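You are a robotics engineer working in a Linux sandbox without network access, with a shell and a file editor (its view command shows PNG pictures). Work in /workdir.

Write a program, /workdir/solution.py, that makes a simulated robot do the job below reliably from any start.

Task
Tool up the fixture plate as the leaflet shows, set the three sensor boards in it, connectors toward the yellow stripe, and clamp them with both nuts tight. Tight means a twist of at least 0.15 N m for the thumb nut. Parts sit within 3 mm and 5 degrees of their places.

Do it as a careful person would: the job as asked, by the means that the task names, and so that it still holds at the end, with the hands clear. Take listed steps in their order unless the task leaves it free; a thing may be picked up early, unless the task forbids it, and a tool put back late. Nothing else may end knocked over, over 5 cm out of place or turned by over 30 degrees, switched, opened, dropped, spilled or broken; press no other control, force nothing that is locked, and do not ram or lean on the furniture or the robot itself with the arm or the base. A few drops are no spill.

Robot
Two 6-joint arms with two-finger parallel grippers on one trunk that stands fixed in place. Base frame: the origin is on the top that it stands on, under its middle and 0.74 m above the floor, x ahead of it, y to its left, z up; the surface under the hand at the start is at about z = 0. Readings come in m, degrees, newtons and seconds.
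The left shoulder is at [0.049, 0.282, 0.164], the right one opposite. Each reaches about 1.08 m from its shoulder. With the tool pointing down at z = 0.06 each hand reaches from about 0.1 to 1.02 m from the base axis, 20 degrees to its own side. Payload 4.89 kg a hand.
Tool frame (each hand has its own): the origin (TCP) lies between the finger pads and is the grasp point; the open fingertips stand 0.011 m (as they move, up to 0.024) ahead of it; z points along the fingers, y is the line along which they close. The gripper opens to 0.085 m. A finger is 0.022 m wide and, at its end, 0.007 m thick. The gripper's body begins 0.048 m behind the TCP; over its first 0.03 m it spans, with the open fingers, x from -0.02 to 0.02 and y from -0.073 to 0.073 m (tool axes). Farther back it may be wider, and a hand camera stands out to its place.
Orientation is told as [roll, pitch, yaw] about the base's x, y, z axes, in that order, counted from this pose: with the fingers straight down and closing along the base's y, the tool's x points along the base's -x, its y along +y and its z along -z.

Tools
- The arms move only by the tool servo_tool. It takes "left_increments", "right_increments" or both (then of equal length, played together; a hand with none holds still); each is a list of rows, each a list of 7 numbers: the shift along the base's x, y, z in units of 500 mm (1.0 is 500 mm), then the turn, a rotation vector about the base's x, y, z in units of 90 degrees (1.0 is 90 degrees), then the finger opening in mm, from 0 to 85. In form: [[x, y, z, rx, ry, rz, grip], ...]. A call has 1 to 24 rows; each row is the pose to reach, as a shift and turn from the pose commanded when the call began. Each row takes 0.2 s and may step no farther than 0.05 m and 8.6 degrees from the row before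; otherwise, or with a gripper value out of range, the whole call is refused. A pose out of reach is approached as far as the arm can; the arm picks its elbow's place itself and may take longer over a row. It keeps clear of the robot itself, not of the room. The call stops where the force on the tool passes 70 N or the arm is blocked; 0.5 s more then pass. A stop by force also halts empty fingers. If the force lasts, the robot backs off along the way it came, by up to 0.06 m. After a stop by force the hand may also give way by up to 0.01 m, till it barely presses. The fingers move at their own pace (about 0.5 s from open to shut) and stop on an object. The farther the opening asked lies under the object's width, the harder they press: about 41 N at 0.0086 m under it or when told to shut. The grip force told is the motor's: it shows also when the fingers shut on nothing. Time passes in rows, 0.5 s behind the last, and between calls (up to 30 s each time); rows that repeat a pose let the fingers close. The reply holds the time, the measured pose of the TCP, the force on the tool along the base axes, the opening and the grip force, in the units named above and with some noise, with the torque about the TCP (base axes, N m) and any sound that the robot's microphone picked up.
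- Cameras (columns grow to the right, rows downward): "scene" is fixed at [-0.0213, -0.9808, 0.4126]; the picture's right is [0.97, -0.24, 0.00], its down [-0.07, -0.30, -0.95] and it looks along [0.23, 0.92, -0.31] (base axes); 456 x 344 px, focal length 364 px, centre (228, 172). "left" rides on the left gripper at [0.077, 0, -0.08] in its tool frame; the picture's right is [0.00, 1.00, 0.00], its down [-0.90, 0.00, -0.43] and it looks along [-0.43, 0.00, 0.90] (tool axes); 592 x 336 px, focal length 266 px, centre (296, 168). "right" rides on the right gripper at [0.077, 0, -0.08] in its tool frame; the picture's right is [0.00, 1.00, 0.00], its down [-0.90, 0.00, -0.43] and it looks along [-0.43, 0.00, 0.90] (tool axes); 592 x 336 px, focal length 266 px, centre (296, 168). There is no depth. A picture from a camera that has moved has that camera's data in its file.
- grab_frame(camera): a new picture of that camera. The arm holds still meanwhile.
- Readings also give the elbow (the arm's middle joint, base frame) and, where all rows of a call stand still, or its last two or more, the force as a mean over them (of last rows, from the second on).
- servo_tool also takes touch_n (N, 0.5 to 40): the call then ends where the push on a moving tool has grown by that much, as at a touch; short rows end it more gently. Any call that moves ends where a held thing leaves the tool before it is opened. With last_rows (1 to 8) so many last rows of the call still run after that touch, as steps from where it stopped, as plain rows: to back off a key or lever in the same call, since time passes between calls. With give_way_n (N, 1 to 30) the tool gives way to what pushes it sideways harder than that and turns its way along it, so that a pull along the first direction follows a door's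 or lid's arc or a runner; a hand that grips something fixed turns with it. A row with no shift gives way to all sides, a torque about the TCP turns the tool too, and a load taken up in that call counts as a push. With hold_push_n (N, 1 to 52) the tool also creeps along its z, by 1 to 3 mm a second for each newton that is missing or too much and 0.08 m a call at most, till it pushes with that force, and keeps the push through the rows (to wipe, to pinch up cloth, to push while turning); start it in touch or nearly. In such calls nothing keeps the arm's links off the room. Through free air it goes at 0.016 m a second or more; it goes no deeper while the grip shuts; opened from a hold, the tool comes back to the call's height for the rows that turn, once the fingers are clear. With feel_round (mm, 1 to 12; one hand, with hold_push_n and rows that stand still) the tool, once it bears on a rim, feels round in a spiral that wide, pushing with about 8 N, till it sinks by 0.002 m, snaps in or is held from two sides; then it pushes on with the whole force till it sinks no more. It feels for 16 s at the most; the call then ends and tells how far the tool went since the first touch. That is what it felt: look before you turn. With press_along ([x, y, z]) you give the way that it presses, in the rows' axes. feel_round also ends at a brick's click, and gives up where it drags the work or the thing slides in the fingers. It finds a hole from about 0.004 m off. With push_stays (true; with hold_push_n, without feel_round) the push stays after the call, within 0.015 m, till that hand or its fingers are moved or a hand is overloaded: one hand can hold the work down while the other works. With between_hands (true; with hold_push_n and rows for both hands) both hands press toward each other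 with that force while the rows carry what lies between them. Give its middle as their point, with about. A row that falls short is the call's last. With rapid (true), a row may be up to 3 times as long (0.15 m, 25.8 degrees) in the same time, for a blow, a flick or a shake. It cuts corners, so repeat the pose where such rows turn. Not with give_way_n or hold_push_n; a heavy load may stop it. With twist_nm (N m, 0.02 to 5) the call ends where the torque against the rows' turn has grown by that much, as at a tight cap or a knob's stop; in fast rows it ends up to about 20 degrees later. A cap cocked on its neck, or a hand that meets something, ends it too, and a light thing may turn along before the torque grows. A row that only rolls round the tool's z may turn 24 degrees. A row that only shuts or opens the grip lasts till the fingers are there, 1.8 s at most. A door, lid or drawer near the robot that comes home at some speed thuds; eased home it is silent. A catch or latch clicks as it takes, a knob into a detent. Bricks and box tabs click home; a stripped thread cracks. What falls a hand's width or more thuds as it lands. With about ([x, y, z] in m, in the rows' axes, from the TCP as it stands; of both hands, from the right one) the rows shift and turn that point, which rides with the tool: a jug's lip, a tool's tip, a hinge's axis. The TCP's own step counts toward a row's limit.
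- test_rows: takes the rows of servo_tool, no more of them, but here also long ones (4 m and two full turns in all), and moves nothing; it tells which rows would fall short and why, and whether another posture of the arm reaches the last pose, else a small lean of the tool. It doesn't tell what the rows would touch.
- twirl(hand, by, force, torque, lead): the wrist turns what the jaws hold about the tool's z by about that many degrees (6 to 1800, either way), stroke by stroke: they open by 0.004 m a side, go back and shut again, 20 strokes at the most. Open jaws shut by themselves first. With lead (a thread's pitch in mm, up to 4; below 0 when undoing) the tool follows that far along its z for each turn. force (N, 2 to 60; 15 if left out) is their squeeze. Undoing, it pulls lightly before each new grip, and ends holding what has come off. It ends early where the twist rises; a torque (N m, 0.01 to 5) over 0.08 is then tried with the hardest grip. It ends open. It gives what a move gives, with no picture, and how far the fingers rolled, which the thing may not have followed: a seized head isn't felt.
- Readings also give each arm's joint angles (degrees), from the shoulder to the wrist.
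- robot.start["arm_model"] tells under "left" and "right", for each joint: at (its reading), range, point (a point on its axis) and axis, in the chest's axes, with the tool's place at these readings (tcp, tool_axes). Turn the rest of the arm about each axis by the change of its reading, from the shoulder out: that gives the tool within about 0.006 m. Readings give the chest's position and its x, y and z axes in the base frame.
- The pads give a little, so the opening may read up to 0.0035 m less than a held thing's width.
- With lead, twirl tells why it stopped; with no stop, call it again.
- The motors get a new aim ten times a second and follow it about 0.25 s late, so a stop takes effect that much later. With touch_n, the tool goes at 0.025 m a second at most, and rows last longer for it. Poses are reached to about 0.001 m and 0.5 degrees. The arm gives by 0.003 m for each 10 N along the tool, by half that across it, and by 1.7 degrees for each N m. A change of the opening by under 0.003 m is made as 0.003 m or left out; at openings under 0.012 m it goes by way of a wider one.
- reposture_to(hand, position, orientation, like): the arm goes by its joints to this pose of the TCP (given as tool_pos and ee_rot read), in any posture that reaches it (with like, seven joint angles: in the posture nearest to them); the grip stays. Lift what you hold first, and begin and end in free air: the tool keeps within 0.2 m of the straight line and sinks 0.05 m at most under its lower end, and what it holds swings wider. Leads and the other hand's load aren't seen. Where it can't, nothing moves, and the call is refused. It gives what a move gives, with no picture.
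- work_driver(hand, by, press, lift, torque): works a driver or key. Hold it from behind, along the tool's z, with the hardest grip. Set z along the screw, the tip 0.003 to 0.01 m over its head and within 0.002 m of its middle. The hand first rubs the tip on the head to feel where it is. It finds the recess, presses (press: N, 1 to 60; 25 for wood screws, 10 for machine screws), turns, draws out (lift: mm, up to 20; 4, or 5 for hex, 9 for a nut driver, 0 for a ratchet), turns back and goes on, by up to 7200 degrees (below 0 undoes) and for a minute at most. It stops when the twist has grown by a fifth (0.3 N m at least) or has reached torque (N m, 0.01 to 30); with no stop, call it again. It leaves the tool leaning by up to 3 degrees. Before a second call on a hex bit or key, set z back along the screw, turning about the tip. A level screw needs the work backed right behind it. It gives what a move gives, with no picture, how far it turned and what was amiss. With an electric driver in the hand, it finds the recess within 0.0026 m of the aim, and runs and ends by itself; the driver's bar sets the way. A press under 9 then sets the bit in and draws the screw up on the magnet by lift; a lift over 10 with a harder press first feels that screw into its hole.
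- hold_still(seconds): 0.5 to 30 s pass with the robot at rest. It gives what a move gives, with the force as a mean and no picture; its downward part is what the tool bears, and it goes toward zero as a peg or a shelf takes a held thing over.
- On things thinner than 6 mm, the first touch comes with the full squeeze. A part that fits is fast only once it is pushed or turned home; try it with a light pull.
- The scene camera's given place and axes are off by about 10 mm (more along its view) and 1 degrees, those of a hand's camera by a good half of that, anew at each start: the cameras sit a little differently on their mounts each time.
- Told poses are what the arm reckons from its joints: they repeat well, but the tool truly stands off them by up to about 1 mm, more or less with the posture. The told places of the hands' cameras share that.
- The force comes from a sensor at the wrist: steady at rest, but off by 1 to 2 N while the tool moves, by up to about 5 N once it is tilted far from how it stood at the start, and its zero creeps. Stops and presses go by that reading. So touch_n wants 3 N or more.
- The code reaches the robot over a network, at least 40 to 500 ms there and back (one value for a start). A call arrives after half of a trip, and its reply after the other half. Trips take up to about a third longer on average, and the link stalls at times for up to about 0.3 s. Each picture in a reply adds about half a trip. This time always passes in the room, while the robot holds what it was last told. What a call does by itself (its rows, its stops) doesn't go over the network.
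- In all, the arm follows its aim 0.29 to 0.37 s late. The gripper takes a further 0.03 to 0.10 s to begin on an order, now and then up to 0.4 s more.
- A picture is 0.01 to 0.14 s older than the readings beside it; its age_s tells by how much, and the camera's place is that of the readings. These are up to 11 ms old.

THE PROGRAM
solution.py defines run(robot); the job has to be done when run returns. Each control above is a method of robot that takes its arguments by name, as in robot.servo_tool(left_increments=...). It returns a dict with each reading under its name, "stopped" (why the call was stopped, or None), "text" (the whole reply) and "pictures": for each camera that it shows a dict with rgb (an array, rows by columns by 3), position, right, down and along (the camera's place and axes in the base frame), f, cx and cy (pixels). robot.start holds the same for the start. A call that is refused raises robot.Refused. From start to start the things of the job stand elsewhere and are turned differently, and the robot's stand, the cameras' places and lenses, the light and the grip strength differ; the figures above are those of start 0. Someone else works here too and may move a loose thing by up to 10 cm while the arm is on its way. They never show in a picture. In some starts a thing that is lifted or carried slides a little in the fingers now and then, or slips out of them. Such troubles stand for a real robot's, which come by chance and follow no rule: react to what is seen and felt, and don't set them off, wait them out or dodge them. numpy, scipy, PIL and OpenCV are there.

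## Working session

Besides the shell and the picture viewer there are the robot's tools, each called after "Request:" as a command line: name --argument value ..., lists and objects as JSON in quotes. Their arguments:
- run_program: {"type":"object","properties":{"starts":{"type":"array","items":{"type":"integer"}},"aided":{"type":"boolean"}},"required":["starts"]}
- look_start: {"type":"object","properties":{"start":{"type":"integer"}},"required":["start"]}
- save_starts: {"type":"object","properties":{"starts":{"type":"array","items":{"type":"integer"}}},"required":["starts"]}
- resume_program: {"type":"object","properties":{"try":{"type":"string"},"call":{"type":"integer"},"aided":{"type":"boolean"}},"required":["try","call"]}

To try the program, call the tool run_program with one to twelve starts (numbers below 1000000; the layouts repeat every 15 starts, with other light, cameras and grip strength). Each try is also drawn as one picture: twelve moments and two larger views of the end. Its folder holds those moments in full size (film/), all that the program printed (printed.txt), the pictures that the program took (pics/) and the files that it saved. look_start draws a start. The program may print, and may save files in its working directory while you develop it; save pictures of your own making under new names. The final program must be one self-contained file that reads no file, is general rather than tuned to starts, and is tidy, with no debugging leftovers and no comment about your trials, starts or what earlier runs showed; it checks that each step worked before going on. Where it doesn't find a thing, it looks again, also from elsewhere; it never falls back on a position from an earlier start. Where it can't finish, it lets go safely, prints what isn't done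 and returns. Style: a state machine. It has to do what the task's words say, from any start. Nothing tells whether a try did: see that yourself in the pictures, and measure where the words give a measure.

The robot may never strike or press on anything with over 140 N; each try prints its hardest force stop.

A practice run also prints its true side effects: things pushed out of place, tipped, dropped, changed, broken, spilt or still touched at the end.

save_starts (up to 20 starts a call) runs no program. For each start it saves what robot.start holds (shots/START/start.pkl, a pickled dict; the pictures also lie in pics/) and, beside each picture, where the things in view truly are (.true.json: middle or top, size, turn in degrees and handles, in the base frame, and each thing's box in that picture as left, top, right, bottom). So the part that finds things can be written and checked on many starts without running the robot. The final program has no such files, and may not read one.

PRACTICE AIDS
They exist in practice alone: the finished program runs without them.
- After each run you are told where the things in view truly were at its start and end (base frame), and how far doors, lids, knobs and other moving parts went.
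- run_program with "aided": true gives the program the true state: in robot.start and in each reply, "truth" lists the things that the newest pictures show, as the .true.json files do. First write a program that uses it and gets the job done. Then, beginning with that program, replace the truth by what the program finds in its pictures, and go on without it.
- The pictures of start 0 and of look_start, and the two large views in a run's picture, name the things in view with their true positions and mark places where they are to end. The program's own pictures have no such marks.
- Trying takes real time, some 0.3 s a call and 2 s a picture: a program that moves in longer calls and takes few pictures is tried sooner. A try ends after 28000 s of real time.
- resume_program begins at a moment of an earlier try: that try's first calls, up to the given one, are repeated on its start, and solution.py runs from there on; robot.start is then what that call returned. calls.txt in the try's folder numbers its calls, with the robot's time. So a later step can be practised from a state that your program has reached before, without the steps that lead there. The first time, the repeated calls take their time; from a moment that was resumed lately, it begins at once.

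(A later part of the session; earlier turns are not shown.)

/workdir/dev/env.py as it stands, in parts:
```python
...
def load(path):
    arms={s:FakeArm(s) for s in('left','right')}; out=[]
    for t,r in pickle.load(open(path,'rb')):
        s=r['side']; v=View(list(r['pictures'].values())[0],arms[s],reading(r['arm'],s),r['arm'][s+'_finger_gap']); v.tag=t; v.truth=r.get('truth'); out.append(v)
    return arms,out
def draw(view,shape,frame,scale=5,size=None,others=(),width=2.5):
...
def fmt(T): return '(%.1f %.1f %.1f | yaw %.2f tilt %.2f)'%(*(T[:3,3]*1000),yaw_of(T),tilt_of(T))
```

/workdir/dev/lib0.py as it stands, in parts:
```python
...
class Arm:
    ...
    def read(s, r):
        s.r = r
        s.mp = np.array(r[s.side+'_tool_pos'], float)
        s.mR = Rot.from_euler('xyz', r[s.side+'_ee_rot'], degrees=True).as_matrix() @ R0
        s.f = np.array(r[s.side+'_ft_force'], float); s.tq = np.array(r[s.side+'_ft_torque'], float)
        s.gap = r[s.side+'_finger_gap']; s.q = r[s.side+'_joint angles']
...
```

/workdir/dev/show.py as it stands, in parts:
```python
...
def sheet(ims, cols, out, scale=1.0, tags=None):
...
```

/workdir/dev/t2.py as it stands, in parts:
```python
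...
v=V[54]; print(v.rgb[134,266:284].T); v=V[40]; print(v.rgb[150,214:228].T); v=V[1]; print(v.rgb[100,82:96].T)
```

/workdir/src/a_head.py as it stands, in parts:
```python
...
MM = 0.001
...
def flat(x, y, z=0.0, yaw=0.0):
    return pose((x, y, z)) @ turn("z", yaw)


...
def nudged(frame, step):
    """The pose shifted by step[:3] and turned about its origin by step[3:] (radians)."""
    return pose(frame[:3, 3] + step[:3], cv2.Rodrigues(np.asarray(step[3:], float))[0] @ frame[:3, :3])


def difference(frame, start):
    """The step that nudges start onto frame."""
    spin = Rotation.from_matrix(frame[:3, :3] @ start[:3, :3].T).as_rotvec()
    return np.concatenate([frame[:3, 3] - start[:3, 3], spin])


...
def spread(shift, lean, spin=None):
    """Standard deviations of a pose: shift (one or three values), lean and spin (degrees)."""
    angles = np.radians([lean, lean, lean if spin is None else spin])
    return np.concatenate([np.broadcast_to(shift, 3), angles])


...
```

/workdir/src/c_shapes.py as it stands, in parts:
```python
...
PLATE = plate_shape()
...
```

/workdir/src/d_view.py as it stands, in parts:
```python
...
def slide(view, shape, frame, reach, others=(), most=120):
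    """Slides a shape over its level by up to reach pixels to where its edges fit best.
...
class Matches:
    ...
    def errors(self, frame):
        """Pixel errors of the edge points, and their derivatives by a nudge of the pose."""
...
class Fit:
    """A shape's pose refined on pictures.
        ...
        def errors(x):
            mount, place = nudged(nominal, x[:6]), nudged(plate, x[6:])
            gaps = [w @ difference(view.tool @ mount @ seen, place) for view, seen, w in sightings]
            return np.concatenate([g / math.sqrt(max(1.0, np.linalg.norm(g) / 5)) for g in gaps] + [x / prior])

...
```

```bash
cd /workdir && cat src/d_view.py src/e_arm.py dev/env.py dev/x1.py dev/build.sh dev/rec.py dev/t1.py dev/show.py
```

```text
# --------------------------------------------------------------------------------------
# Pictures, and fitting shapes to them
# --------------------------------------------------------------------------------------

class View:
    """A hand camera's picture with the pose and the opening that the hand had."""

    def __init__(self, picture, arm, tool, gap):
        self.rgb = np.asarray(picture["rgb"])
        self.smooth = cv2.GaussianBlur(self.rgb.astype(np.float32), (0, 0), 0.6)
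        self.focal, self.centre = picture["f"], np.array([picture["cx"], picture["cy"]]) - 0.5
        self.arm, self.tool, self.gap = arm, tool, gap
        self.fingers = finger_shape(gap)

    @property
    def camera(self):
        return self.tool @ self.arm.mount

    def slopes(self):
        return [cv2.Sobel(self.smooth, cv2.CV_32F, 1 - k, k, ksize=3) / 8 for k in (0, 1)]

    def crests(self):
        return cv2.morphologyEx(self.smooth @ np.float32(BRIGHTER), cv2.MORPH_TOPHAT, np.ones((5, 5))) / 2

    def project(self, points):
        """Pixels and depths of points."""
        local = apply(inverse(self.camera), points)
        depth = np.maximum(local[..., 2], 1e-4)
        return local[..., :2] / depth[..., None] * self.focal + self.centre, depth

    def on_level(self, pixels, height):
        """Where the sight lines through pixels meet a level plane."""
        camera, pixels = self.camera, np.asarray(pixels, float)
        rays = np.concatenate([(pixels - self.centre) / self.focal, np.ones(pixels.shape[:-1] + (1,))], axis=-1)
        rays = rays @ camera[:3, :3].T
        return camera[:3, 3] + rays * ((height - camera[2, 3]) / np.minimum(rays[..., 2], -1e-3))[..., None]

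    def within(self, pixels, border=3.0):
        size = np.array(self.rgb.shape[1::-1])
        return ((pixels >= border) & (pixels <= size - 1 - border)).all(axis=-1)

    def shows(self, points, others=()):
        """Which points lie in the picture, behind neither a finger nor one of the other things."""
        seen = self.within(self.project(points)[0])
        for shape, frame in ((self.fingers, self.tool), *others):
            back = inverse(frame)
            seen &= ~shape.hides(apply(back, self.camera[:3, 3]), apply(back, points))
        return seen

    def sample(self, pixels, image=None):
        pixels = np.asarray(pixels, np.float32)
        return cv2.remap(self.smooth if image is None else image, pixels[..., 0], pixels[..., 1],
                         cv2.INTER_LINEAR if image is not None else cv2.INTER_CUBIC, borderMode=cv2.BORDER_REPLICATE)


def edge_response(slopes, cues):
    """How well colour slopes across an edge agree with its cue."""
    cued, light = (slopes * cues).sum(axis=-1), np.abs(slopes @ BRIGHTER)
    by_hue = cued + np.clip(3 * cued, 0.0, light)
    unknown = light + 0.5 * np.abs(slopes @ OFF_GREY)
    return np.select([~cues.any(axis=-1), np.abs(cues.sum(axis=-1)) < 0.1], [unknown, by_hue], cued)


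def edges_in_view(view, shape, frame, others=()):
    """A shape's edge points that a picture shows, their pixels and their outward normals."""
    eye = view.camera[:3, 3]
    edges, outward = shape.edges_from(apply(inverse(frame), eye))
    points, outward = apply(frame, edges[:, :3]), outward @ frame[:3, :3].T
    pixels, depth = view.project(points)
    margin, lift = outward * (depth * 2.5 / view.focal)[:, None], unit(eye - points) * MM
    seen = view.shows(points + margin + lift, others) & view.shows(points - margin + lift, others)
    return edges[seen], pixels[seen], unit(view.project(points[seen] + 1e-4 * outward[seen])[0] - pixels[seen])


def slide(view, shape, frame, reach, others=(), most=120):
    """Slides a shape over its level by up to reach pixels to where its edges fit best.

    Returns a score from 0 to 1 and the pose.
    """
    edges, pixels, normals = edges_in_view(view, shape, frame, others)
    if len(edges) < 8:
        return 0.0, frame
    some = np.unique(np.linspace(0, len(edges) - 1, most).round().astype(int))
    edges, pixels, normals = edges[some], pixels[some].round().astype(int), normals[some].astype(np.float32)
    shifts = np.arange(-reach, reach + 1)
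    rows = np.clip(pixels[:, 1, None, None] + shifts[:, None], 0, view.rgb.shape[0] - 1)
    columns = np.clip(pixels[:, 0, None, None] + shifts, 0, view.rgb.shape[1] - 1)
    slopes = sum(view.slopes[k][rows, columns] * normals[:, k, None, None, None] for k in (0, 1))
    response = edge_response(slopes, edges[:, None, None, 9:12].astype(np.float32))
    ridge = edges[:, 12] == Shape.RIDGE
    response[ridge] = view.crests[rows[ridge], columns[ridge]]
    scores = np.average(np.tanh(np.maximum(response, 0.0) / 15.0), axis=0, weights=edges[:, 13])
    row, column = np.unravel_index(scores.argmax(), scores.shape)
    middle, height = pixels.mean(axis=0), apply(frame, edges[:, :3])[:, 2].mean()
    shift = view.on_level(middle + (shifts[column], shifts[row]), height) - view.on_level(middle, height)
    return float(scores.max()), pose(shift) @ frame


class Matches:
    """A shape's edge points, each with the strongest fitting edge in a picture near it."""

    STEP = 0.25

    def __init__(self, view, shape, frame, width, others=()):
        self.view = view
        self.edges, pixels, self.normals = edges_in_view(view, shape, frame, others)
        self.found, self.strength = pixels, np.zeros(len(pixels))
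        if len(pixels):
            self._search(pixels, width)

    def _search(self, pixels, width):
        pad = 8
        offsets = np.arange(-round(width / self.STEP) - pad, round(width / self.STEP) + pad + 1) * self.STEP
        profile = self.view.sample(pixels[:, None] + self.normals[:, None] * offsets[None, :, None])
        slopes = (profile[:, pad + 2:2 - pad] - profile[:, pad - 2:-pad - 2]) / (4 * self.STEP)
        crests = (2 * profile[:, pad:-pad] - profile[:, 2 * pad - 1:-1] - profile[:, 1:1 - 2 * pad]) @ BRIGHTER / 4
        response = np.where(self.edges[:, 12:13] == Shape.RIDGE, crests,
                            edge_response(slopes, self.edges[:, None, 9:12]))
        offsets, middle = offsets[pad:-pad], response[:, 1:-1]
        peaks = np.where((middle >= response[:, :-2]) & (middle > response[:, 2:]), middle, 0.0)
        best = (peaks * (1 - 0.5 * (offsets[1:-1] / width) ** 2)).argmax(axis=1)
        rows = np.arange(len(best))
        a, b, c = response[rows, best], response[rows, best + 1], response[rows, best + 2]
        offset = offsets[best + 1] + self.STEP * np.clip(0.5 * (a - c) / np.minimum(a - 2 * b + c, -1e-6), -1, 1)
        self.found, self.strength = pixels + self.normals * offset[:, None], np.maximum(peaks[rows, best], 0.0)

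    def errors(self, frame):
        """Pixel errors of the edge points, and their derivatives by a nudge of the pose."""
        points, camera = apply(frame, self.edges[:, :3]), self.view.camera
        pixels, depth = self.view.project(points)
        plane = (pixels - self.view.centre) / self.view.focal
        slope = np.column_stack([self.normals, -(self.normals * plane).sum(axis=1)])
        slope = slope @ camera[:3, :3].T * (self.view.focal / depth)[:, None]
        errors = ((pixels - self.found) * self.normals).sum(axis=1)
        return errors, np.hstack([slope, np.cross(points - frame[:3, 3], slope)])

    def trust(self, errors, scale):
        return np.clip((self.strength - 2.0) / 5.0, 0.0, 1.0) / (1 + (errors / scale) ** 2) ** 2


class Fit:
    """A shape's pose refined on pictures.

    frame is the pose, information what the pictures tell about it, support the share of the
    edge points in sight that found their edge and count the number that did.
    """

    PIXEL_NOISE = 0.6

    def __init__(self, shape, start, views, deviation, widths=(6, 4, 2.5, 2), others=(), expected=None):
        expected = start if expected is None else expected
        prior, frame = np.diag(1 / np.asarray(deviation) ** 2), start
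        for width in widths:
            self.matches = [Matches(view, shape, frame, width, others) for view in views]
            weights = np.concatenate([m.edges[:, 13] for m in self.matches])
            for scale in (width, width / 2, width / 2.5):
                results = [m.errors(frame) for m in self.matches]
                errors, slopes = np.concatenate([r[0] for r in results]), np.vstack([r[1] for r in results])
                trust = np.concatenate([m.trust(r[0], scale) for m, r in zip(self.matches, results)])
                weighted = slopes.T * trust * weights / self.PIXEL_NOISE ** 2
                self.information = weighted @ slopes
                pull = weighted @ errors + prior @ difference(frame, expected)
                frame = nudged(frame, -np.linalg.solve(self.information + prior, pull))
        self.frame = frame
        self.hits = np.concatenate([m.trust(m.errors(frame)[0], 1.5) for m in self.matches])
        self.edges = np.vstack([m.edges for m in self.matches])
        self.count = float(self.hits.sum())
        self.support = float(self.hits @ weights / max(weights.sum(), 1.0))
        self.deviation = np.sqrt(np.diag(np.linalg.inv(self.information + prior)))


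def calibrate(arm, views, plate):
    """Finds how the camera sits on the hand from views of the plate; returns the plate's pose.

    Returns None if too few of the views show the plate.
    """
    nominal = arm.mount
    reading_noise = np.diag(spread(0.25 * MM, 0.07) ** 2)
    prior = np.concatenate([spread(6 * MM, 0.6), spread((0.1, 0.1, 0.4 * MM), 0.06, 30.0)])
    state = np.zeros(12)
    for reach in (26, 6):
        sightings = []
        for view in views:
            start = slide(view, PLATE, nudged(plate, state[6:]), reach)[1]
            fit = Fit(PLATE, start, [view], spread(10 * MM, 0.5, 3.0), (8, 6, 4, 3, 2))
            if fit.support > 0.65 and fit.count > 60:
                noise = np.linalg.inv(fit.information + np.eye(6)) + reading_noise
                sightings.append((view, inverse(view.camera) @ fit.frame, np.linalg.cholesky(np.linalg.inv(noise)).T))
        if len(sightings) < 4:
            arm.mount = nominal
            return None

        def errors(x):
            mount, place = nudged(nominal, x[:6]), nudged(plate, x[6:])
            gaps = [w @ difference(view.tool @ mount @ seen, place) for view, seen, w in sightings]
            return np.concatenate([g / math.sqrt(max(1.0, np.linalg.norm(g) / 5)) for g in gaps] + [x / prior])

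        for _ in range(5):
            now = errors(state)
            slopes = np.column_stack([(errors(state + 1e-6 * e) - now) / 1e-6 for e in np.eye(12)])
            state = state - np.linalg.lstsq(slopes, now, rcond=None)[0]
        arm.mount = nudged(nominal, state[:6])
    return nudged(plate, state[6:])


# --------------------------------------------------------------------------------------
# Moving a hand
# --------------------------------------------------------------------------------------

class Arm:
    """One arm: its latest readings, and moves reckoned from them."""

    ROW_SHIFT, ROW_TURN, ROWS = 0.045, 8.0, 20

    def __init__(self, robot, side):
        self.robot, self.side = robot, side
        self.sign = 1.0 if side == "left" else -1.0
        self.kinematics = Kinematics(robot.start, side)
        self.note(robot.start)
        self.opening = min(self.gap, 0.085)
        picture = robot.start["pictures"][side]
        axes = Rotation.from_matrix(np.column_stack([picture[k] for k in ("right", "down", "along")]))
        self.mount = inverse(self.tool) @ pose(picture["position"], axes.as_matrix())

    def note(self, reply):
        def reading(name):
            return np.array(reply[f"{self.side}_{name}"], float)

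        lean = Rotation.from_euler("xyz", reading("ee_rot"), degrees=True).as_matrix()
        self.tool = pose(reading("tool_pos"), lean) @ DOWN
        self.angles = np.delete(reading("joint angles"), 2)
        self.force, self.torque = reading("ft_force"), reading("ft_torque")
        self.gap, self.squeeze = float(reading("finger_gap")), float(reading("grasp_force"))
        self.stopped = reply["stopped"]
        return reply

    def rows(self, targets):
        steps = [difference(target, self.tool) for target in targets]
        scale = np.array([2.0] * 3 + [2 / math.pi] * 3)
        return {f"{self.side}_increments": [(step * scale).tolist() + [self.opening / MM] for step in steps]}

    def follow(self, targets, **options):
        """Goes through poses that lie a row apart; returns False if a call was stopped."""
        for first in range(0, len(targets), self.ROWS):
            self.note(self.robot.servo_tool(**self.rows(targets[first:first + self.ROWS]), **options))
            if self.stopped:
                return False
        return True

    def line(self, target, start=None, stride=ROW_SHIFT):
        start = self.tool if start is None else start
        step = difference(target, start)
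        count = max(1, math.ceil(np.linalg.norm(step[:3]) / stride),
                    math.ceil(angle_between(target, start) / self.ROW_TURN))
        return [nudged(start, step * (k + 1) / count) for k in range(count)]

    def move(self, target, stride=ROW_SHIFT, rest=0, **options):
        return self.follow(self.line(target, stride=stride) + [target] * rest, **options)

    def settle(self, target, tolerance=0.2 * MM):
        """Works off what is left between the measured pose and the target."""
        for _ in range(4):
            if distance(self.tool, target) < tolerance and angle_between(self.tool, target) < 0.15:
                break
            self.move(target)

    def grip(self, opening, **options):
        self.opening = float(np.clip(opening, 0.0, 0.085))
        return self.follow([self.tool], **options)

    def look(self):
        picture = self.robot.grab_frame(camera=self.side)["pictures"][self.side]
        return View(picture, self, self.tool, self.gap)

    def aimed(self, point, reach, yaw, pitch, row=0.12):
        """The tool pose that has a point at that reach from the camera, above the picture's middle."""
        tool = hand_pose((0, 0, 0), yaw, pitch)
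        return pose(np.asarray(point) - apply(tool @ self.mount, reach * unit([0.0, -row, 1.0]))) @ tool

import pickle, sys, glob, json, time
sys.path.insert(0,'/workdir/dev')
from show import sheet
for _f in sorted(glob.glob('/workdir/src/[a-y]_*.py')): exec(compile(open(_f).read(),_f,'exec'))
np.set_printoptions(precision=4,suppress=True,linewidth=200)
NOMINAL=pose((0.077,0,-0.08),Rotation.from_euler('xyz',[-25.5,0,90],degrees=True).as_matrix())
class FakeArm:
    def __init__(s,side): s.side=side; s.mount=NOMINAL.copy()
def reading(a,s): return pose(a[s+'_tool_pos'],Rotation.from_euler('xyz',a[s+'_ee_rot'],degrees=True).as_matrix())@DOWN
def load(path):
    arms={s:FakeArm(s) for s in('left','right')}; out=[]
    for t,r in pickle.load(open(path,'rb')):
        s=r['side']; v=View(list(r['pictures'].values())[0],arms[s],reading(r['arm'],s),r['arm'][s+'_finger_gap']); v.tag=t; v.truth=r.get('truth'); out.append(v)
    return arms,out
def draw(view,shape,frame,scale=5,size=None,others=(),width=2.5):
    m=Matches(view,shape,frame,width,others); px=view.project(apply(frame,m.edges[:,:3]))[0]
    allp=view.project(apply(frame,shape.skin(1)))[0]
    c=(allp.min(0)+allp.max(0))/2; h=(allp.max(0)-allp.min(0))/2+8 if size is None else np.array(size)/2
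    o=c-h; W=(2*h*scale).astype(int)
    im=cv2.warpAffine(view.rgb,np.array([[scale,0,-o[0]*scale],[0,scale,-o[1]*scale]],float),tuple(W),flags=cv2.INTER_CUBIC)
    for p,f,s in zip(px,m.found,m.strength):
        cv2.circle(im,tuple(((p-o)*scale).round().astype(int)),1,(0,255,0),-1)
        if s>3: cv2.circle(im,tuple(((f-o)*scale).round().astype(int)),1,(255,0,255),-1)
    return im
def fmt(T): return '(%.1f %.1f %.1f | yaw %.2f tilt %.2f)'%(*(T[:3,3]*1000),yaw_of(T),tilt_of(T))
np.set_printoptions(precision=4,suppress=True,linewidth=200)
def fmt(T): return '(%.1f %.1f %.1f | yaw %.2f tilt %.2f)'%(*(T[:3,3]*1000),yaw_of(T),tilt_of(T))
def err(a,T): d=difference(a.tool,T); return np.r_[d[:3]*1000,np.degrees(d[3:])].round(2)
def run(robot):
    L,R=Arm(robot,'left'),Arm(robot,'right'); P={}
    for a in (L,R):
        a.move(hand_pose((a.tool[0,3]-0.05,a.tool[1,3],0.4))); a.move(hand_pose((0.35,0.55*a.sign,0.3)))
    for a in (L,R):
        vs=[]
        for dist,yaw,pitch in ((0.30,0,20),(0.24,0,-5),(0.26,-80,0),(0.26,-150,15),(0.26,-80,25),(0.26,70,10)):
            a.move(a.aimed((0.305,-0.04,0.042),dist,yaw*a.sign,pitch),rest=1); vs.append(a.look())
        P[a.side]=calibrate(a,vs,flat(0.306,-0.041,0.042)); print(a.side,fmt(P[a.side]),a.mount[:3,3])
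        if a is L: a.move(hand_pose((0.35,0.55*a.sign,0.3)))
    a=R
    for T in (hand_pose((0.305,0.0,0.12)),hand_pose((0.305,0.0,0.10)),hand_pose((0.305,0.0,0.09)),hand_pose((0.306,0.001,0.09)),hand_pose((0.16,-0.15,0.12),90)):
        a.move(T); print('move',err(a,T))
        for k in range(3): a.move(T); print('   again',err(a,T))
    for g in (85,60,50,26,14,0):
        a.grip(g*MM); a.settle(hand_pose((0.16,-0.15,fingertip(g*MM)+0.005),90))
        a.move(raised(a.tool,-0.010),stride=0.0005,touch_n=3); z=a.tool[2,3]; st=a.stopped
        f1=a.force; a.follow([a.tool]*3)
        print(g,a.gap,'model tip',round(fingertip(a.gap),4),'z',z,a.tool[2,3],f1,a.force, st if g==85 else '')
        a.move(raised(a.tool,0.015))
    a.move(hand_pose((0.16,-0.15,0.12),90)); a.move(hand_pose((0.305,0.0,0.12))); a.settle(hand_pose((0.305,0.0,0.042+0.029)))
    a.move(raised(a.tool,-0.010),stride=0.0005,touch_n=3); a.follow([a.tool]*3); print('plate',a.tool[2,3],a.force)
    a.move(raised(a.tool,0.08)); a.grip(0.085)
    pickle.dump((L.mount,R.mount,P),open('cal.pkl','wb'))
import pickle
#!/bin/bash
# usage: build.sh [tail.py]   (default: src/z_main.py + recorder); build.sh final
cd /workdir
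if [ "$1" = final ]; then cat src/[a-z]_*.py > solution.py
elif [ -n "$1" ]; then cat src/[a-y]_*.py $1 dev/rec.py > solution.py
else cat src/[a-z]_*.py dev/hooks.py dev/rec.py > solution.py; fi
python3 -m py_compile solution.py && wc -l solution.py

import pickle as _pk, traceback as _tb
class _Rec:
    def __init__(s, robot):
        s._r=robot; s.start=robot.start; s.Refused=robot.Refused; s.log=[('start',{},robot.start)]
    def __getattr__(s, name):
        f=getattr(s._r,name)
        def call(**kw):
            try: r=f(**kw)
            except s.Refused as e:
                s.log.append((name,kw,{'refused':str(e)})); print('REFUSED',name,e); raise
            s.log.append((name,kw,r)); return r
        return call
_run=run
def run(robot):
    rec=_Rec(robot)
    try: _run(rec)
    finally: _pk.dump(rec.log,open('log.pkl','wb'))
exec(open('/workdir/dev/env.py').read())
arms,V=load('data/close0.pkl')
for s,a in arms.items():
    vs=[v for v in V if v.arm is a and v.tag=='cal']
    for sel in (range(0,13,2),range(1,13,2),[0,2,4,6,8,11],range(13)):
        a.mount=NOMINAL.copy(); t=time.time(); P=calibrate(a,[vs[i] for i in sel],flat(0.306,-0.041,0.042))
        d=difference(a.mount,NOMINAL); print(s,fmt(P),d[:3]*1000,np.degrees(d[3:]),round(time.time()-t,1))
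    for v in vs:
        f=Fit(PLATE,P,[v],spread((3*MM,3*MM,3*MM),0.1,1)); print('   ',fmt(f.frame),round(f.support,2))
pickle.dump({s:a.mount for s,a in arms.items()},open('data/mount0.pkl','wb'))
ims=[]
for k,T,idx in (('block',flat(0.452,0.247,0,197),[40,41,43,47]),('pin',flat(0.37,-0.32),[52,53,57]),('sleeve',flat(0.431,-0.393),[54,55,59]),('nut',flat(0.347,-0.382),[56,57,53])):
    f=Fit(SHAPES[k],T,[V[i] for i in idx],spread((3*MM,3*MM,1*MM),0.1,3 if k=='block' else 0.01)); print(k,fmt(f.frame),f.support)
    ims+=[draw(V[i],SHAPES[k],f.frame,2.4 if k=='block' else 6,(160,160) if k=='block' else (64,64)) for i in idx]
sheet(ims,5,'dev/a.png')
import pickle, numpy as np, cv2, sys
from PIL import Image
def sheet(ims, cols, out, scale=1.0, tags=None):
    ims=[np.ascontiguousarray(i).copy() for i in ims]
    if scale!=1: ims=[cv2.resize(i,None,fx=scale,fy=scale,interpolation=cv2.INTER_CUBIC if scale>1 else cv2.INTER_AREA) for i in ims]
    h=max(i.shape[0] for i in ims); w=max(i.shape[1] for i in ims)
    rows=(len(ims)+cols-1)//cols
    a=np.zeros((rows*h,cols*w,3),np.uint8)
    for k,i in enumerate(ims):
        if i.ndim==2: i=np.dstack([i]*3)
        if tags: cv2.putText(i,str(tags[k]),(3,13),0,0.45,(255,0,255),1)
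        a[k//cols*h:k//cols*h+i.shape[0],k%cols*w:k%cols*w+i.shape[1]]=i
    Image.fromarray(a).save(out)
if __name__=='__main__':
    log=pickle.load(open(sys.argv[1]+'/log.pkl','rb'))
    if len(sys.argv)>4: log=[log[int(i)] for i in sys.argv[4].split(',')]
    sheet([list(r['pictures'].values())[0]['rgb'] for t,r in log],int(sys.argv[2]),'dev/a.png',float(sys.argv[3]),[t for t,r in log])
```

```bash
cd /workdir && cat > dev/t3.py <<'E'
exec(open('/workdir/dev/env.py').read())
arms,V=load('data/close0.pkl')
print([(i,v.tag) for i,v in enumerate(V)])
sheet([V[i].rgb for i in (0,2,4,6,8,11)],2,'dev/a.png',1.5)
E
python3 dev/t3.py; cat dev/ba1.py dev/t2.py; ls runs runs/* | head -60
```

```text
[(0, 'cal'), (1, 'cal'), (2, 'cal'), (3, 'cal'), (4, 'cal'), (5, 'cal'), (6, 'cal'), (7, 'cal'), (8, 'cal'), (9, 'cal'), (10, 'cal'), (11, 'cal'), (12, 'cal'), (13, 'fing85'), (14, 'fing60'), (15, 'fing50'), (16, 'fing26'), (17, 'fing14'), (18, 'fing0'), (19, 'fing85'), (20, 'cal'), (21, 'cal'), (22, 'cal'), (23, 'cal'), (24, 'cal'), (25, 'cal'), (26, 'cal'), (27, 'cal'), (28, 'cal'), (29, 'cal'), (30, 'cal'), (31, 'cal'), (32, 'cal'), (33, 'fing85'), (34, 'fing60'), (35, 'fing50'), (36, 'fing26'), (37, 'fing14'), (38, 'fing0'), (39, 'fing85'), (40, 'block'), (41, 'block'), (42, 'block'), (43, 'block'), (44, 'block'), (45, 'block'), (46, 'block'), (47, 'block'), (48, 'board'), (49, 'board'), (50, 'board'), (51, 'board'), (52, 'pin'), (53, 'pin'), (54, 'sleeve'), (55, 'sleeve'), (56, 'nut'), (57, 'nut'), (58, 'bar'), (59, 'bar'), (60, 'bar'), (61, 'bar')]
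import sys; sys.path.insert(0,'dev')
from ba0 import *
def toolpose(r):
    side=r['side']; return np.array(r['arm'][side+'_tool_pos']), Rot.from_euler('xyz',r['arm'][side+'_ee_rot'],degrees=True).as_matrix()@R0
MOUNT=Rot.from_euler('xyz',[-25.5,0,90],degrees=True).as_matrix()
def told(r,src):
    p=pic(r)
    if src=='cam': return np.array(p['position']), Rot.from_matrix(camR(p)).as_matrix()
    t,R=toolpose(r); return t+R@np.array([0.077,0,-0.08]), R@MOUNT
def proj(P,pose,c):
    t,R=pose; R2=R@Rot.from_rotvec(c[3:6]).as_matrix(); t2=t+R@c[:3]
    Q=(P-t2)@R2; x=Q[:,:2]/Q[:,2:]; r2=(x**2).sum(1,keepdims=True)
    return x*(1+c[7]*r2)*265.5*(1+c[6])+[296+c[8],168+c[9]]
# g: cx,cy,z,yaw, hx,hy, pitch, sx0,sx1,sy, rhole
def model(g):
    hx,hy,pitch,sx0,sx1,sy,rh,ox,oy=g[4:13]; P=[];N=[];K=[]
    def line(a,b,n,k,m):
        for s in np.linspace(0.04,0.96,m): P.append(np.array(a)*(1-s)+np.array(b)*s);N.append(n);K.append(k)
    line([-hx+ox,-hy+oy],[-hx+ox,hy+oy],[-1,0],0,30);line([hx+ox,-hy+oy],[hx+ox,hy+oy],[1,0],0,30);line([-hx+ox,-hy+oy],[hx+ox,-hy+oy],[0,-1],0,20);line([-hx+ox,hy+oy],[hx+ox,hy+oy],[0,1],0,20)
    line([sx0,-sy],[sx0,sy],[-1,0],1,30);line([sx0+.003,-sy],[sx1-.003,-sy],[0,-1],1,5);line([sx0+.003,sy],[sx1-.003,sy],[0,1],1,5)
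    for y in (-pitch,0,pitch):
        for a in np.arange(12)*np.pi/6: P.append([rh*np.cos(a),y+rh*np.sin(a)]);N.append([np.cos(a),np.sin(a)]);K.append(2)
    c,s=np.cos(g[3]),np.sin(g[3]); A=np.array([[c,s,0],[-s,c,0]])
    return np.array(P)@A+g[:3],np.array(N,float)@A,np.array(K)
def measure(r,pose,c,g,w):
    P,N,K=model(g); uv=proj(P,pose,c); T=np.cross([0,0,1],N); t=proj(P+T*1e-4,pose,c)-uv; n=np.c_[t[:,1],-t[:,0]]; n/=np.linalg.norm(n,axis=1)[:,None]
    n*=np.sign(((proj(P+N*1e-4,pose,c)-uv)*n).sum(1))[:,None]
    im=pic(r)['rgb'].astype('f4'); s=np.arange(-w,w+.01,0.25)
    q=uv[:,None]+n[:,None]*s[None,:,None]
    prof=cv2.remap(cv2.GaussianBlur(im,(0,0),0.6),q[...,0].astype('f4'),q[...,1].astype('f4'),cv2.INTER_CUBIC)
    ch=np.where(K[:,None]==0,-prof[...,0],np.where(K[:,None]==1,prof[...,2],prof.mean(2)))
    gr=np.gradient(cv2.GaussianBlur(ch,(9,1),1.5),axis=1); k=gr[:,1:-1].argmax(1)+1; i=np.arange(len(k))
    a,b,d=gr[i,k-1],gr[i,k],gr[i,k+1]; off=s[k]+0.25*np.clip(0.5*(a-d)/(a-2*b+d-1e-9),-1,1)
    ok=(b>2)&(k>1)&(k<len(s)-2)&(uv[:,0]>5)&(uv[:,0]<586)&(uv[:,1]>5)&(uv[:,1]<330)&~((uv[:,1]>222)&(abs(uv[:,0]-296)>90))
    return ok,uv+n*off[:,None],n,K
if __name__=='__main__':
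 for side in('left','right'):
  for src in ('cam','tool'):
   for full in (0,1):
    views=[r for t,r in log if t=='cal' and r['side']==side]
    x=np.r_[np.zeros(10),0.306,-0.04,0.04,0,0.093,0.16,0.086,0.074,0.092,0.115,0.004,0,0]
    free=np.ones(len(x),bool); free[10+8]=0
    if not full: free[6:8]=0
    free[8:10]=0
    for w in (12,8,5,3,2,2):
        M=[measure(r,told(r,src),x[:10],x[10:],w) for r in views]
        def res(y,split=False):
            z=x.copy(); z[free]=y; P,N,K=model(z[10:])
            o=[((proj(P,told(r,src),z[:10])-m[1])*m[2]).sum(1)[m[0]] for r,m in zip(views,M)]
            return o if split else np.concatenate(o)
        sol=least_squares(res,x[free],loss='cauchy',f_scale=w/6,x_scale=0.001,max_nfev=15); x[free]=sol.x
    print(side,src,'cam',x[:3]*1000,np.degrees(x[3:6]),x[6:10],'\n   plate',x[10:]*1000,'\n   mad',[round(float(np.median(abs(o))),2) for o in res(x[free],True)])
    pickle.dump(x,open(f'data/cal0_{side}_{src}_{full}.pkl','wb'))
exec(open('/workdir/dev/env.py').read())
arms,V=load('data/close0.pkl')
M=pickle.load(open('data/mount0.pkl','rb'))
for s in arms: arms[s].mount=M[s]
for g in (1.0,1.6,2.2):
    for v in V:
        l=(v.rgb.astype('f4')/255)**g*255; v.smooth=cv2.GaussianBlur(l,(0,0),0.6)
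    print('gamma',g)
    for s in arms:
        for i in ([1,0,5] if s=='left' else [21,20,25]):
            f=Fit(PLATE,flat(0.3045,-0.04,0.042),[V[i]],spread(3*MM,0.2,1)); m=f.matches[0]; e=-m.errors(f.frame)[0]; ok=f.hits>0.3
            E=m.edges
            print(' plate',i,fmt(f.frame),'x-edges %.2f y-edges %.2f stripe %.2f holes %.2f'%tuple(np.median(e[ok&k]) for k in ((abs(E[:,0])>0.088),(abs(E[:,1])>0.15),E[:,11]==1,abs(E[:,9]-0.33)<.01)))
    for k,T,idx in (('block',flat(0.452,0.247,0,197),[40,42,44,46]),('pin',flat(0.37,-0.32),[52,53]),('sleeve',flat(0.431,-0.393),[54,55]),('nut',flat(0.347,-0.382),[56,57])):
        for i in idx:
            f=Fit(SHAPES[k],T,[V[i]],spread((3*MM,3*MM,0.01*MM),0.01,3 if k=='block' else 0.01)); m=f.matches[0]; e=-m.errors(f.frame)[0]; ok=f.hits>0.2; E=m.edges
            print(' ',k,i,fmt(f.frame),'outline %.2f holes %.2f'%(np.median(e[ok&(E[:,12]==2)]),np.median(e[ok&(E[:,12]==0)]) if k!='pin' else 0))
v=V[54]; print(v.rgb[134,266:284].T); v=V[40]; print(v.rgb[150,214:228].T); v=V[1]; print(v.rgb[100,82:96].T)
runs:
002_start1
003_start0
004_start0
005_start0
006_start1
006_start2
006_start3
006_start4
006_start5
006_start6
006_start7
007_start10
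007_start11
007_start12
007_start13
007_start14
007_start8
007_start9
008_start0
009_start0

runs/002_start1:
pics

runs/003_start0:
calls.txt
film
film.png
pics
printed.txt
solution.py

runs/004_start0:
calls.txt
film
film.png
log.pkl
pics
printed.txt
solution.py

runs/005_start0:
calls.txt
film
film.png
log.pkl
pics
printed.txt
solution.py

runs/006_start1:
calls.txt
film
film.png
log.pkl
pics
printed.txt
solution.py
```

View /workdir/dev/a.png

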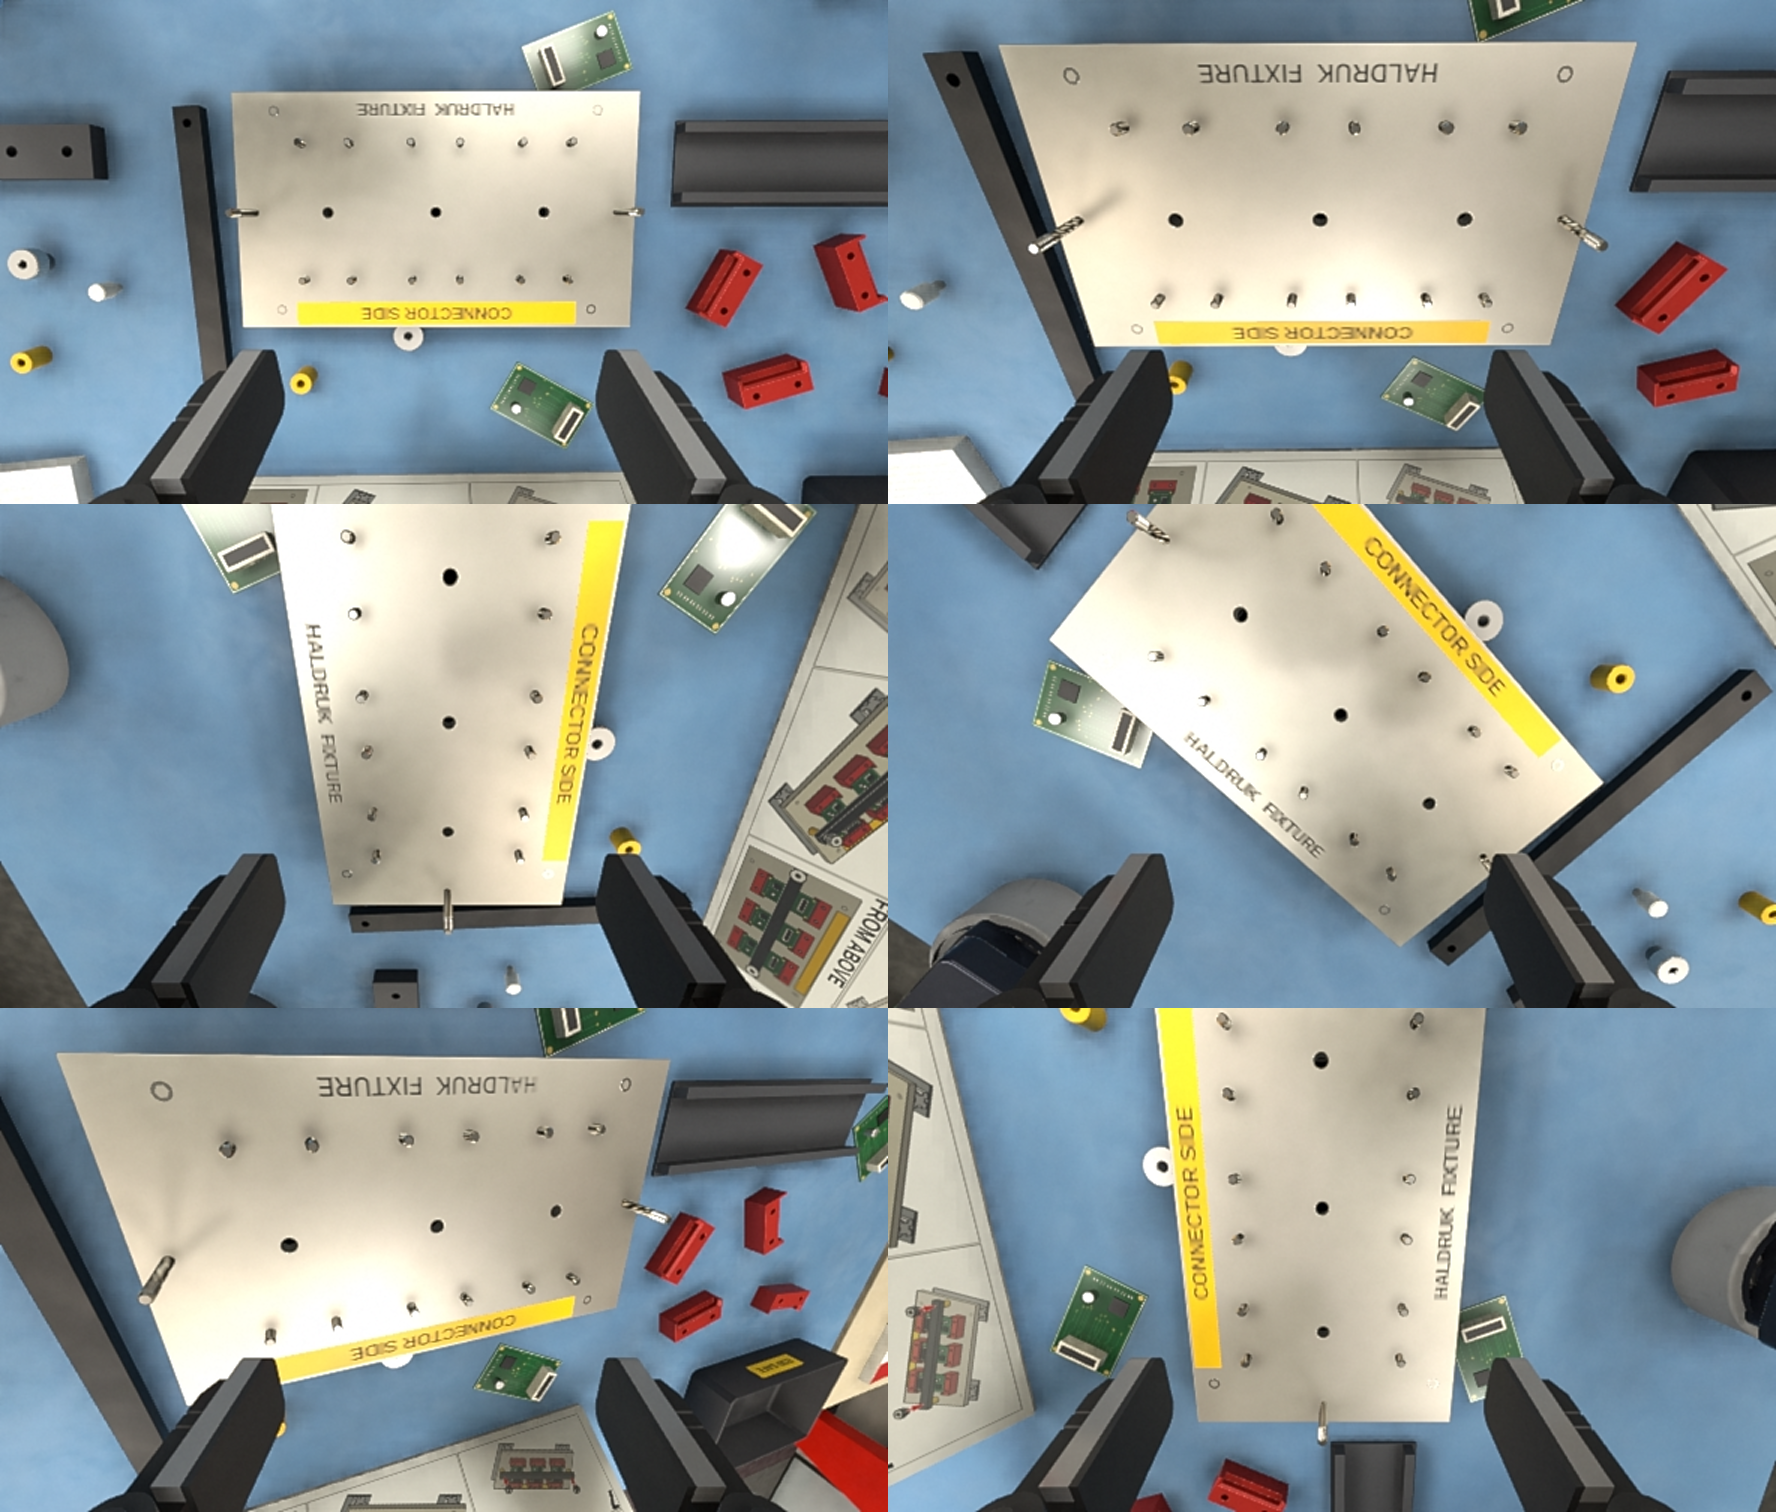

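View /workdir/start0/pics/000_scene.png

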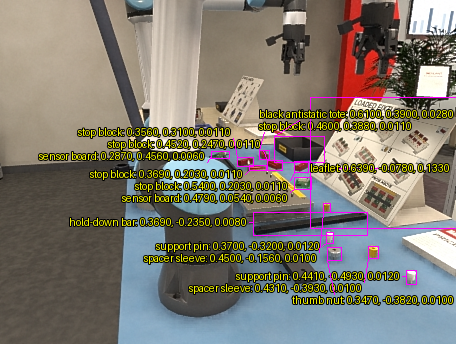

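```bash
cd /workdir && cat > dev/t3.py <<'E'
exec(open('/workdir/dev/env.py').read())
arms,V=load('data/close0.pkl')
ims=[]
for i in range(13):
    v=V[i]; P=flat(0.306,-0.041,0.042)
    sc,start=slide(v,PLATE,P,26)
    f=Fit(PLATE,start,[v],spread(10*MM,0.5,3.0),(8,6,4,3,2))
    print(i,round(sc,2),fmt(start),fmt(f.frame),round(f.support,2),round(f.count))
    if i in (0,2,4,6): ims.append(draw(v,PLATE,f.frame,2,(480,330)))
sheet(ims,2,'dev/a.png')
E
python3 dev/t3.py; python3 dev/t1.py | grep -v '^  '
```

```text
0 0.56 (308.3 -44.5 42.0 | yaw 0.00 tilt 0.00) (306.8 -41.1 50.3 | yaw 0.03 tilt 0.32) 0.95 216
1 0.43 (310.0 -46.6 42.0 | yaw 0.00 tilt 0.00) (306.9 -41.2 50.4 | yaw 0.04 tilt 0.20) 0.95 192
2 0.5 (308.8 -45.5 42.0 | yaw 0.00 tilt 0.00) (303.9 -41.3 50.2 | yaw 0.10 tilt 0.11) 0.96 206
3 0.6 (307.8 -45.4 42.0 | yaw 0.00 tilt 0.00) (303.1 -40.6 50.6 | yaw 0.02 tilt 0.18) 0.97 196
4 0.65 (305.2 -45.3 42.0 | yaw 0.00 tilt 0.00) (303.1 -39.7 50.3 | yaw 0.06 tilt 0.33) 0.95 185
5 0.61 (305.0 -46.5 42.0 | yaw 0.00 tilt 0.00) (302.6 -42.6 49.8 | yaw 0.15 tilt 0.21) 0.96 197
6 0.55 (304.0 -44.5 42.0 | yaw 0.00 tilt 0.00) (302.7 -40.1 50.5 | yaw 0.11 tilt 0.15) 0.95 181
7 0.63 (307.9 -45.7 42.0 | yaw 0.00 tilt 0.00) (302.3 -38.3 49.8 | yaw 0.00 tilt 0.22) 0.97 192
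8 0.45 (308.3 -38.2 42.0 | yaw 0.00 tilt 0.00) (303.4 -44.0 49.6 | yaw -0.01 tilt 0.15) 0.93 202
9 0.55 (309.3 -44.0 42.0 | yaw 0.00 tilt 0.00) (304.0 -38.4 50.3 | yaw 0.14 tilt 0.04) 0.98 216
10 0.54 (308.9 -35.5 42.0 | yaw 0.00 tilt 0.00) (305.7 -40.1 50.4 | yaw 0.07 tilt 0.34) 0.96 193
11 0.57 (308.1 -34.0 42.0 | yaw 0.00 tilt 0.00) (305.3 -39.2 50.1 | yaw 0.07 tilt 0.55) 0.95 179
12 0.53 (310.0 -43.6 42.0 | yaw 0.00 tilt 0.00) (307.7 -38.6 50.0 | yaw 0.05 tilt 0.29) 0.94 197
left (305.6 -40.8 42.1 | yaw 0.17 tilt 0.04) [-0.9952  0.487   1.7154] [ 0.0809  0.1652 -0.1544] 0.4
left (305.6 -40.7 42.0 | yaw -0.41 tilt 0.05) [-0.4146  0.7731  2.1191] [-0.0507  0.1052  0.4115] 0.4
left (305.6 -40.7 42.0 | yaw 0.09 tilt 0.06) [-0.7706  0.2726  1.7867] [ 0.0322  0.1422 -0.0739] 0.3
left (305.6 -40.9 42.2 | yaw -0.05 tilt 0.07) [-0.76    0.2833  1.5763] [-0.0179  0.1267  0.0543] 0.7
right (305.0 -40.0 42.0 | yaw -0.00 tilt 0.05) [-1.5009  1.0664  0.3341] [0.2184 0.0639 0.4663] 0.4
right (304.9 -40.0 42.0 | yaw 0.11 tilt 0.04) [-1.4975  1.1399  0.3413] [0.2549 0.1181 0.3581] 0.4
right (305.0 -40.0 42.0 | yaw 0.05 tilt 0.06) [-1.4304  1.167   0.3198] [0.2636 0.0694 0.4147] 0.3
right (304.9 -40.0 42.1 | yaw 0.05 tilt 0.05) [-1.5118  1.1663  0.2767] [0.2473 0.0912 0.4219] 0.7
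block (452.4 246.5 3.0 | yaw -162.95 tilt 0.09) 0.5040414791658294
pin (369.9 -319.8 -0.5 | yaw 0.00 tilt 0.01) 0.9211205477374811
sleeve (431.4 -393.0 0.2 | yaw -0.00 tilt 0.01) 0.8195715530653453
nut (347.2 -382.0 -0.6 | yaw -0.00 tilt 0.01) 0.7324353463274773
```

```bash
cd /workdir && python3 - <<'E'
s=open('src/d_view.py').read()
old=s[s.index("        def errors(x):\n            mount, place"):s.index("        arm.mount = nudged(nominal, state[:6])\n")]
new='''        def errors(x):
            mount, place = nudged(nominal, x[:6]), nudged(plate, x[6:])
            return np.concatenate([w @ difference(v.tool @ mount @ seen, place) for v, seen, w in sightings] + [x / prior])

        weights = np.ones(6 * len(sightings) + 12)
        for _ in range(6):
            now = errors(state)
            slopes = np.column_stack([(errors(state + 1e-6 * e) - now) / 1e-6 for e in np.eye(12)])
            state = state - np.linalg.lstsq(slopes * weights[:, None], now * weights, rcond=None)[0]
            misfits = np.linalg.norm(errors(state)[:-12].reshape(-1, 6), axis=1)
            weights[:-12] = np.repeat(1 / np.maximum(1.0, misfits / 5), 6)
'''
open('src/d_view.py','w').write(s.replace(old,new))
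E
python3 dev/t1.py | grep -v '^  ' ; dev/build.sh dev/x1.py
```

```text
left (304.2 -40.1 42.2 | yaw 0.19 tilt 0.07) [-1.4428  1.1923  7.9221] [ 0.0468  0.2306 -0.1127] 0.5
left (304.2 -40.1 42.0 | yaw -0.34 tilt 0.09) [-1.3064  1.2191  8.043 ] [-0.1199  0.2319  0.3912] 0.4
left (304.1 -40.1 42.1 | yaw 0.15 tilt 0.10) [-1.5509  1.0231  7.9237] [ 0.0137  0.2683 -0.0778] 0.3
left (304.2 -40.1 42.2 | yaw -0.09 tilt 0.11) [-1.4073  1.1271  7.9179] [-0.0542  0.2368  0.1505] 0.7
right (305.0 -40.0 42.0 | yaw 0.02 tilt 0.05) [-1.5058  1.0896  0.3364] [0.2276 0.065  0.4523] 0.4
right (304.9 -40.0 42.0 | yaw 0.09 tilt 0.04) [-1.4527  1.1678  0.3567] [0.2548 0.1104 0.3775] 0.4
right (305.0 -40.0 42.0 | yaw 0.06 tilt 0.06) [-1.4176  1.174   0.3295] [0.2664 0.0669 0.4092] 0.3
right (304.9 -40.0 42.1 | yaw 0.05 tilt 0.05) [-1.5026  1.1973  0.2755] [0.2547 0.09   0.4194] 0.7
block (451.6 246.3 -0.1 | yaw -162.87 tilt 0.06) 0.8906365596538054
pin (369.9 -319.8 -0.5 | yaw 0.00 tilt 0.01) 0.919546437732827
sleeve (431.4 -393.0 0.2 | yaw -0.00 tilt 0.01) 0.8184399290600184
nut (347.2 -382.1 -0.5 | yaw -0.00 tilt 0.01) 0.7310256058071803
761 solution.py
```

Request:
run_program --starts '[0]' --aided true

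```text
start 0: the program ran to its end; ended at 179 s after 107 calls; force stops 0; side effects: none; picture: runs/010_start0/film.png
truly, at the start (base frame, m): stop block middle [0.369, 0.203, 0.011], turned 153.0 degrees; sensor board middle [0.287, 0.456, 0.006], turned -47.0 degrees; support pin middle [0.37, -0.32, 0.012], turned 98.0 degrees; stop block middle [0.54, 0.203, 0.011], turned 36.0 degrees; stop block middle [0.452, 0.247, 0.011], turned 107.0 degrees; support pin middle [0.441, -0.493, 0.012], turned 16.0 degrees; stop block middle [0.356, 0.31, 0.011], turned 25.0 degrees; stop block middle [0.46, 0.388, 0.011], turned -97.0 degrees; sensor board middle [0.479, 0.054, 0.006], turned -29.0 degrees; hold-down bar middle [0.369, -0.235, 0.008], turned 3.0 degrees; spacer sleeve middle [0.431, -0.393, 0.01], turned 115.0 degrees; spacer sleeve middle [0.45, -0.156, 0.01], turned 66.0 degrees; thumb nut middle [0.347, -0.382, 0.01], turned -109.0 degrees; thumb nut middle [0.408, -0.064, 0.01], turned 159.0 degrees; leaflet middle [0.639, -0.078, 0.133], turned -89.0 degrees; black antistatic tote middle [0.61, 0.39, 0.028], turned -90.0 degrees
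truly, at the end (base frame, m): stop block middle [0.116, 0.295, 0.011], turned -84.0 degrees; stop block middle [0.369, 0.203, 0.011], turned 153.0 degrees; sensor board middle [0.287, 0.456, 0.006], turned -47.0 degrees; support pin middle [0.37, -0.32, 0.012], turned 98.0 degrees; stop block middle [0.54, 0.203, 0.011], turned 36.0 degrees; stop block middle [0.452, 0.247, 0.011], turned 107.0 degrees; sensor board middle [0.178, 0.077, 0.006], turned -159.0 degrees; support pin middle [0.441, -0.493, 0.012], turned 16.0 degrees; stop block middle [0.356, 0.31, 0.011], turned 25.0 degrees; stop block middle [0.46, 0.388, 0.011], turned -97.0 degrees; sensor board middle [0.479, 0.054, 0.006], turned -29.0 degrees; hold-down bar middle [0.369, -0.235, 0.008], turned 3.0 degrees; spacer sleeve middle [0.431, -0.393, 0.01], turned 115.0 degrees; spacer sleeve middle [0.45, -0.156, 0.01], turned 66.0 degrees; thumb nut middle [0.347, -0.382, 0.01], turned -109.0 degrees; thumb nut middle [0.408, -0.064, 0.01], turned 159.0 degrees
left (304.1 -40.1 42.0 | yaw -0.27 tilt 0.10) [ 0.0755  0.0014 -0.072 ]
right (304.9 -40.0 42.3 | yaw 0.14 tilt 0.07) [ 0.0754  0.0009 -0.08  ]
move [-0.2 -0.3  0.  -0.1  0.1  0. ]
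   again [-0.2 -0.4  0.   0.   0.1 -0.1]
   again [ 0.2  0.4 -0.1  0.   0.1 -0.1]
   again [ 0.3  0.4  0.  -0.1 -0.4  0.4]
move [-0.3 -0.3  0.2  0.   0.1 -0.1]
   again [-0.4 -0.4  0.3  0.   0.1 -0.1]
   again [-0.2  0.5  0.3  0.   0.1 -0.1]
   again [ 0.9  0.2 -0.8  0.   0.1 -0.1]
move [-0.1 -0.4  0.4  0.2 -0.3  0.3]
   again [ 0.  -0.5  0.5  0.2 -0.2  0.2]
   again [ 0.4  0.6 -0.8 -0.2  0.4 -0.3]
   again [-0.9 -0.4  0.2 -0.3 -0.1  0.2]
move [ 0.7  0.4  0.3  0.3 -0.2 -0.2]
   again [-0.4 -0.2 -0.5 -0.   0.2  0.1]
   again [-0.4 -0.2  0.5 -0.   0.2  0.1]
   again [ 0.7  0.2 -0.1 -0.1 -0.3  0.1]
move [-0.2  0.4 -0.5 -0.1 -0.1 -0.4]
   again [-0.1 -0.3  0.5 -0.2 -0.1  0.1]
   again [-0.2 -0.4  0.1  0.3  0.3  0.1]
   again [ 0.2  0.7  0.2 -0.2 -0.1  0.1]
85 0.0848 model tip 0.0107 z 0.0156 0.0158 [-1.7 -0.6 -0.2] [-1.7 -1.1 -0.1] stopped in row 2 (right hand): the force on the tool changed by as much as was asked; the commanded pose now lies on the row's line, as far along as the tool got
60 0.06 model tip 0.0189 z 0.0191 0.0191 [ 0.2 -0.1  0.6] [0.2 0.  0.6] 
50 0.05 model tip 0.021 z 0.021 0.021 [-0.4 -0.2  0.8] [-0.3 -0.3  0.7] 
26 0.0264 model tip 0.0241 z 0.024 0.024 [ 0.  -0.1  0.4] [-0.1  0.2  0.1] 
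14 0.014 model tip 0.0246 z 0.0244 0.0244 [-0.1 -0.6  1.8] [-0.2 -0.5  1.5] 
0 0.0 model tip 0.0244 z 0.0241 0.0241 [ 0.3 -0.4  1.3] [ 0.2 -0.6  1.3] 
plate 0.066 [ 0.1 -0.1  0.7]
```

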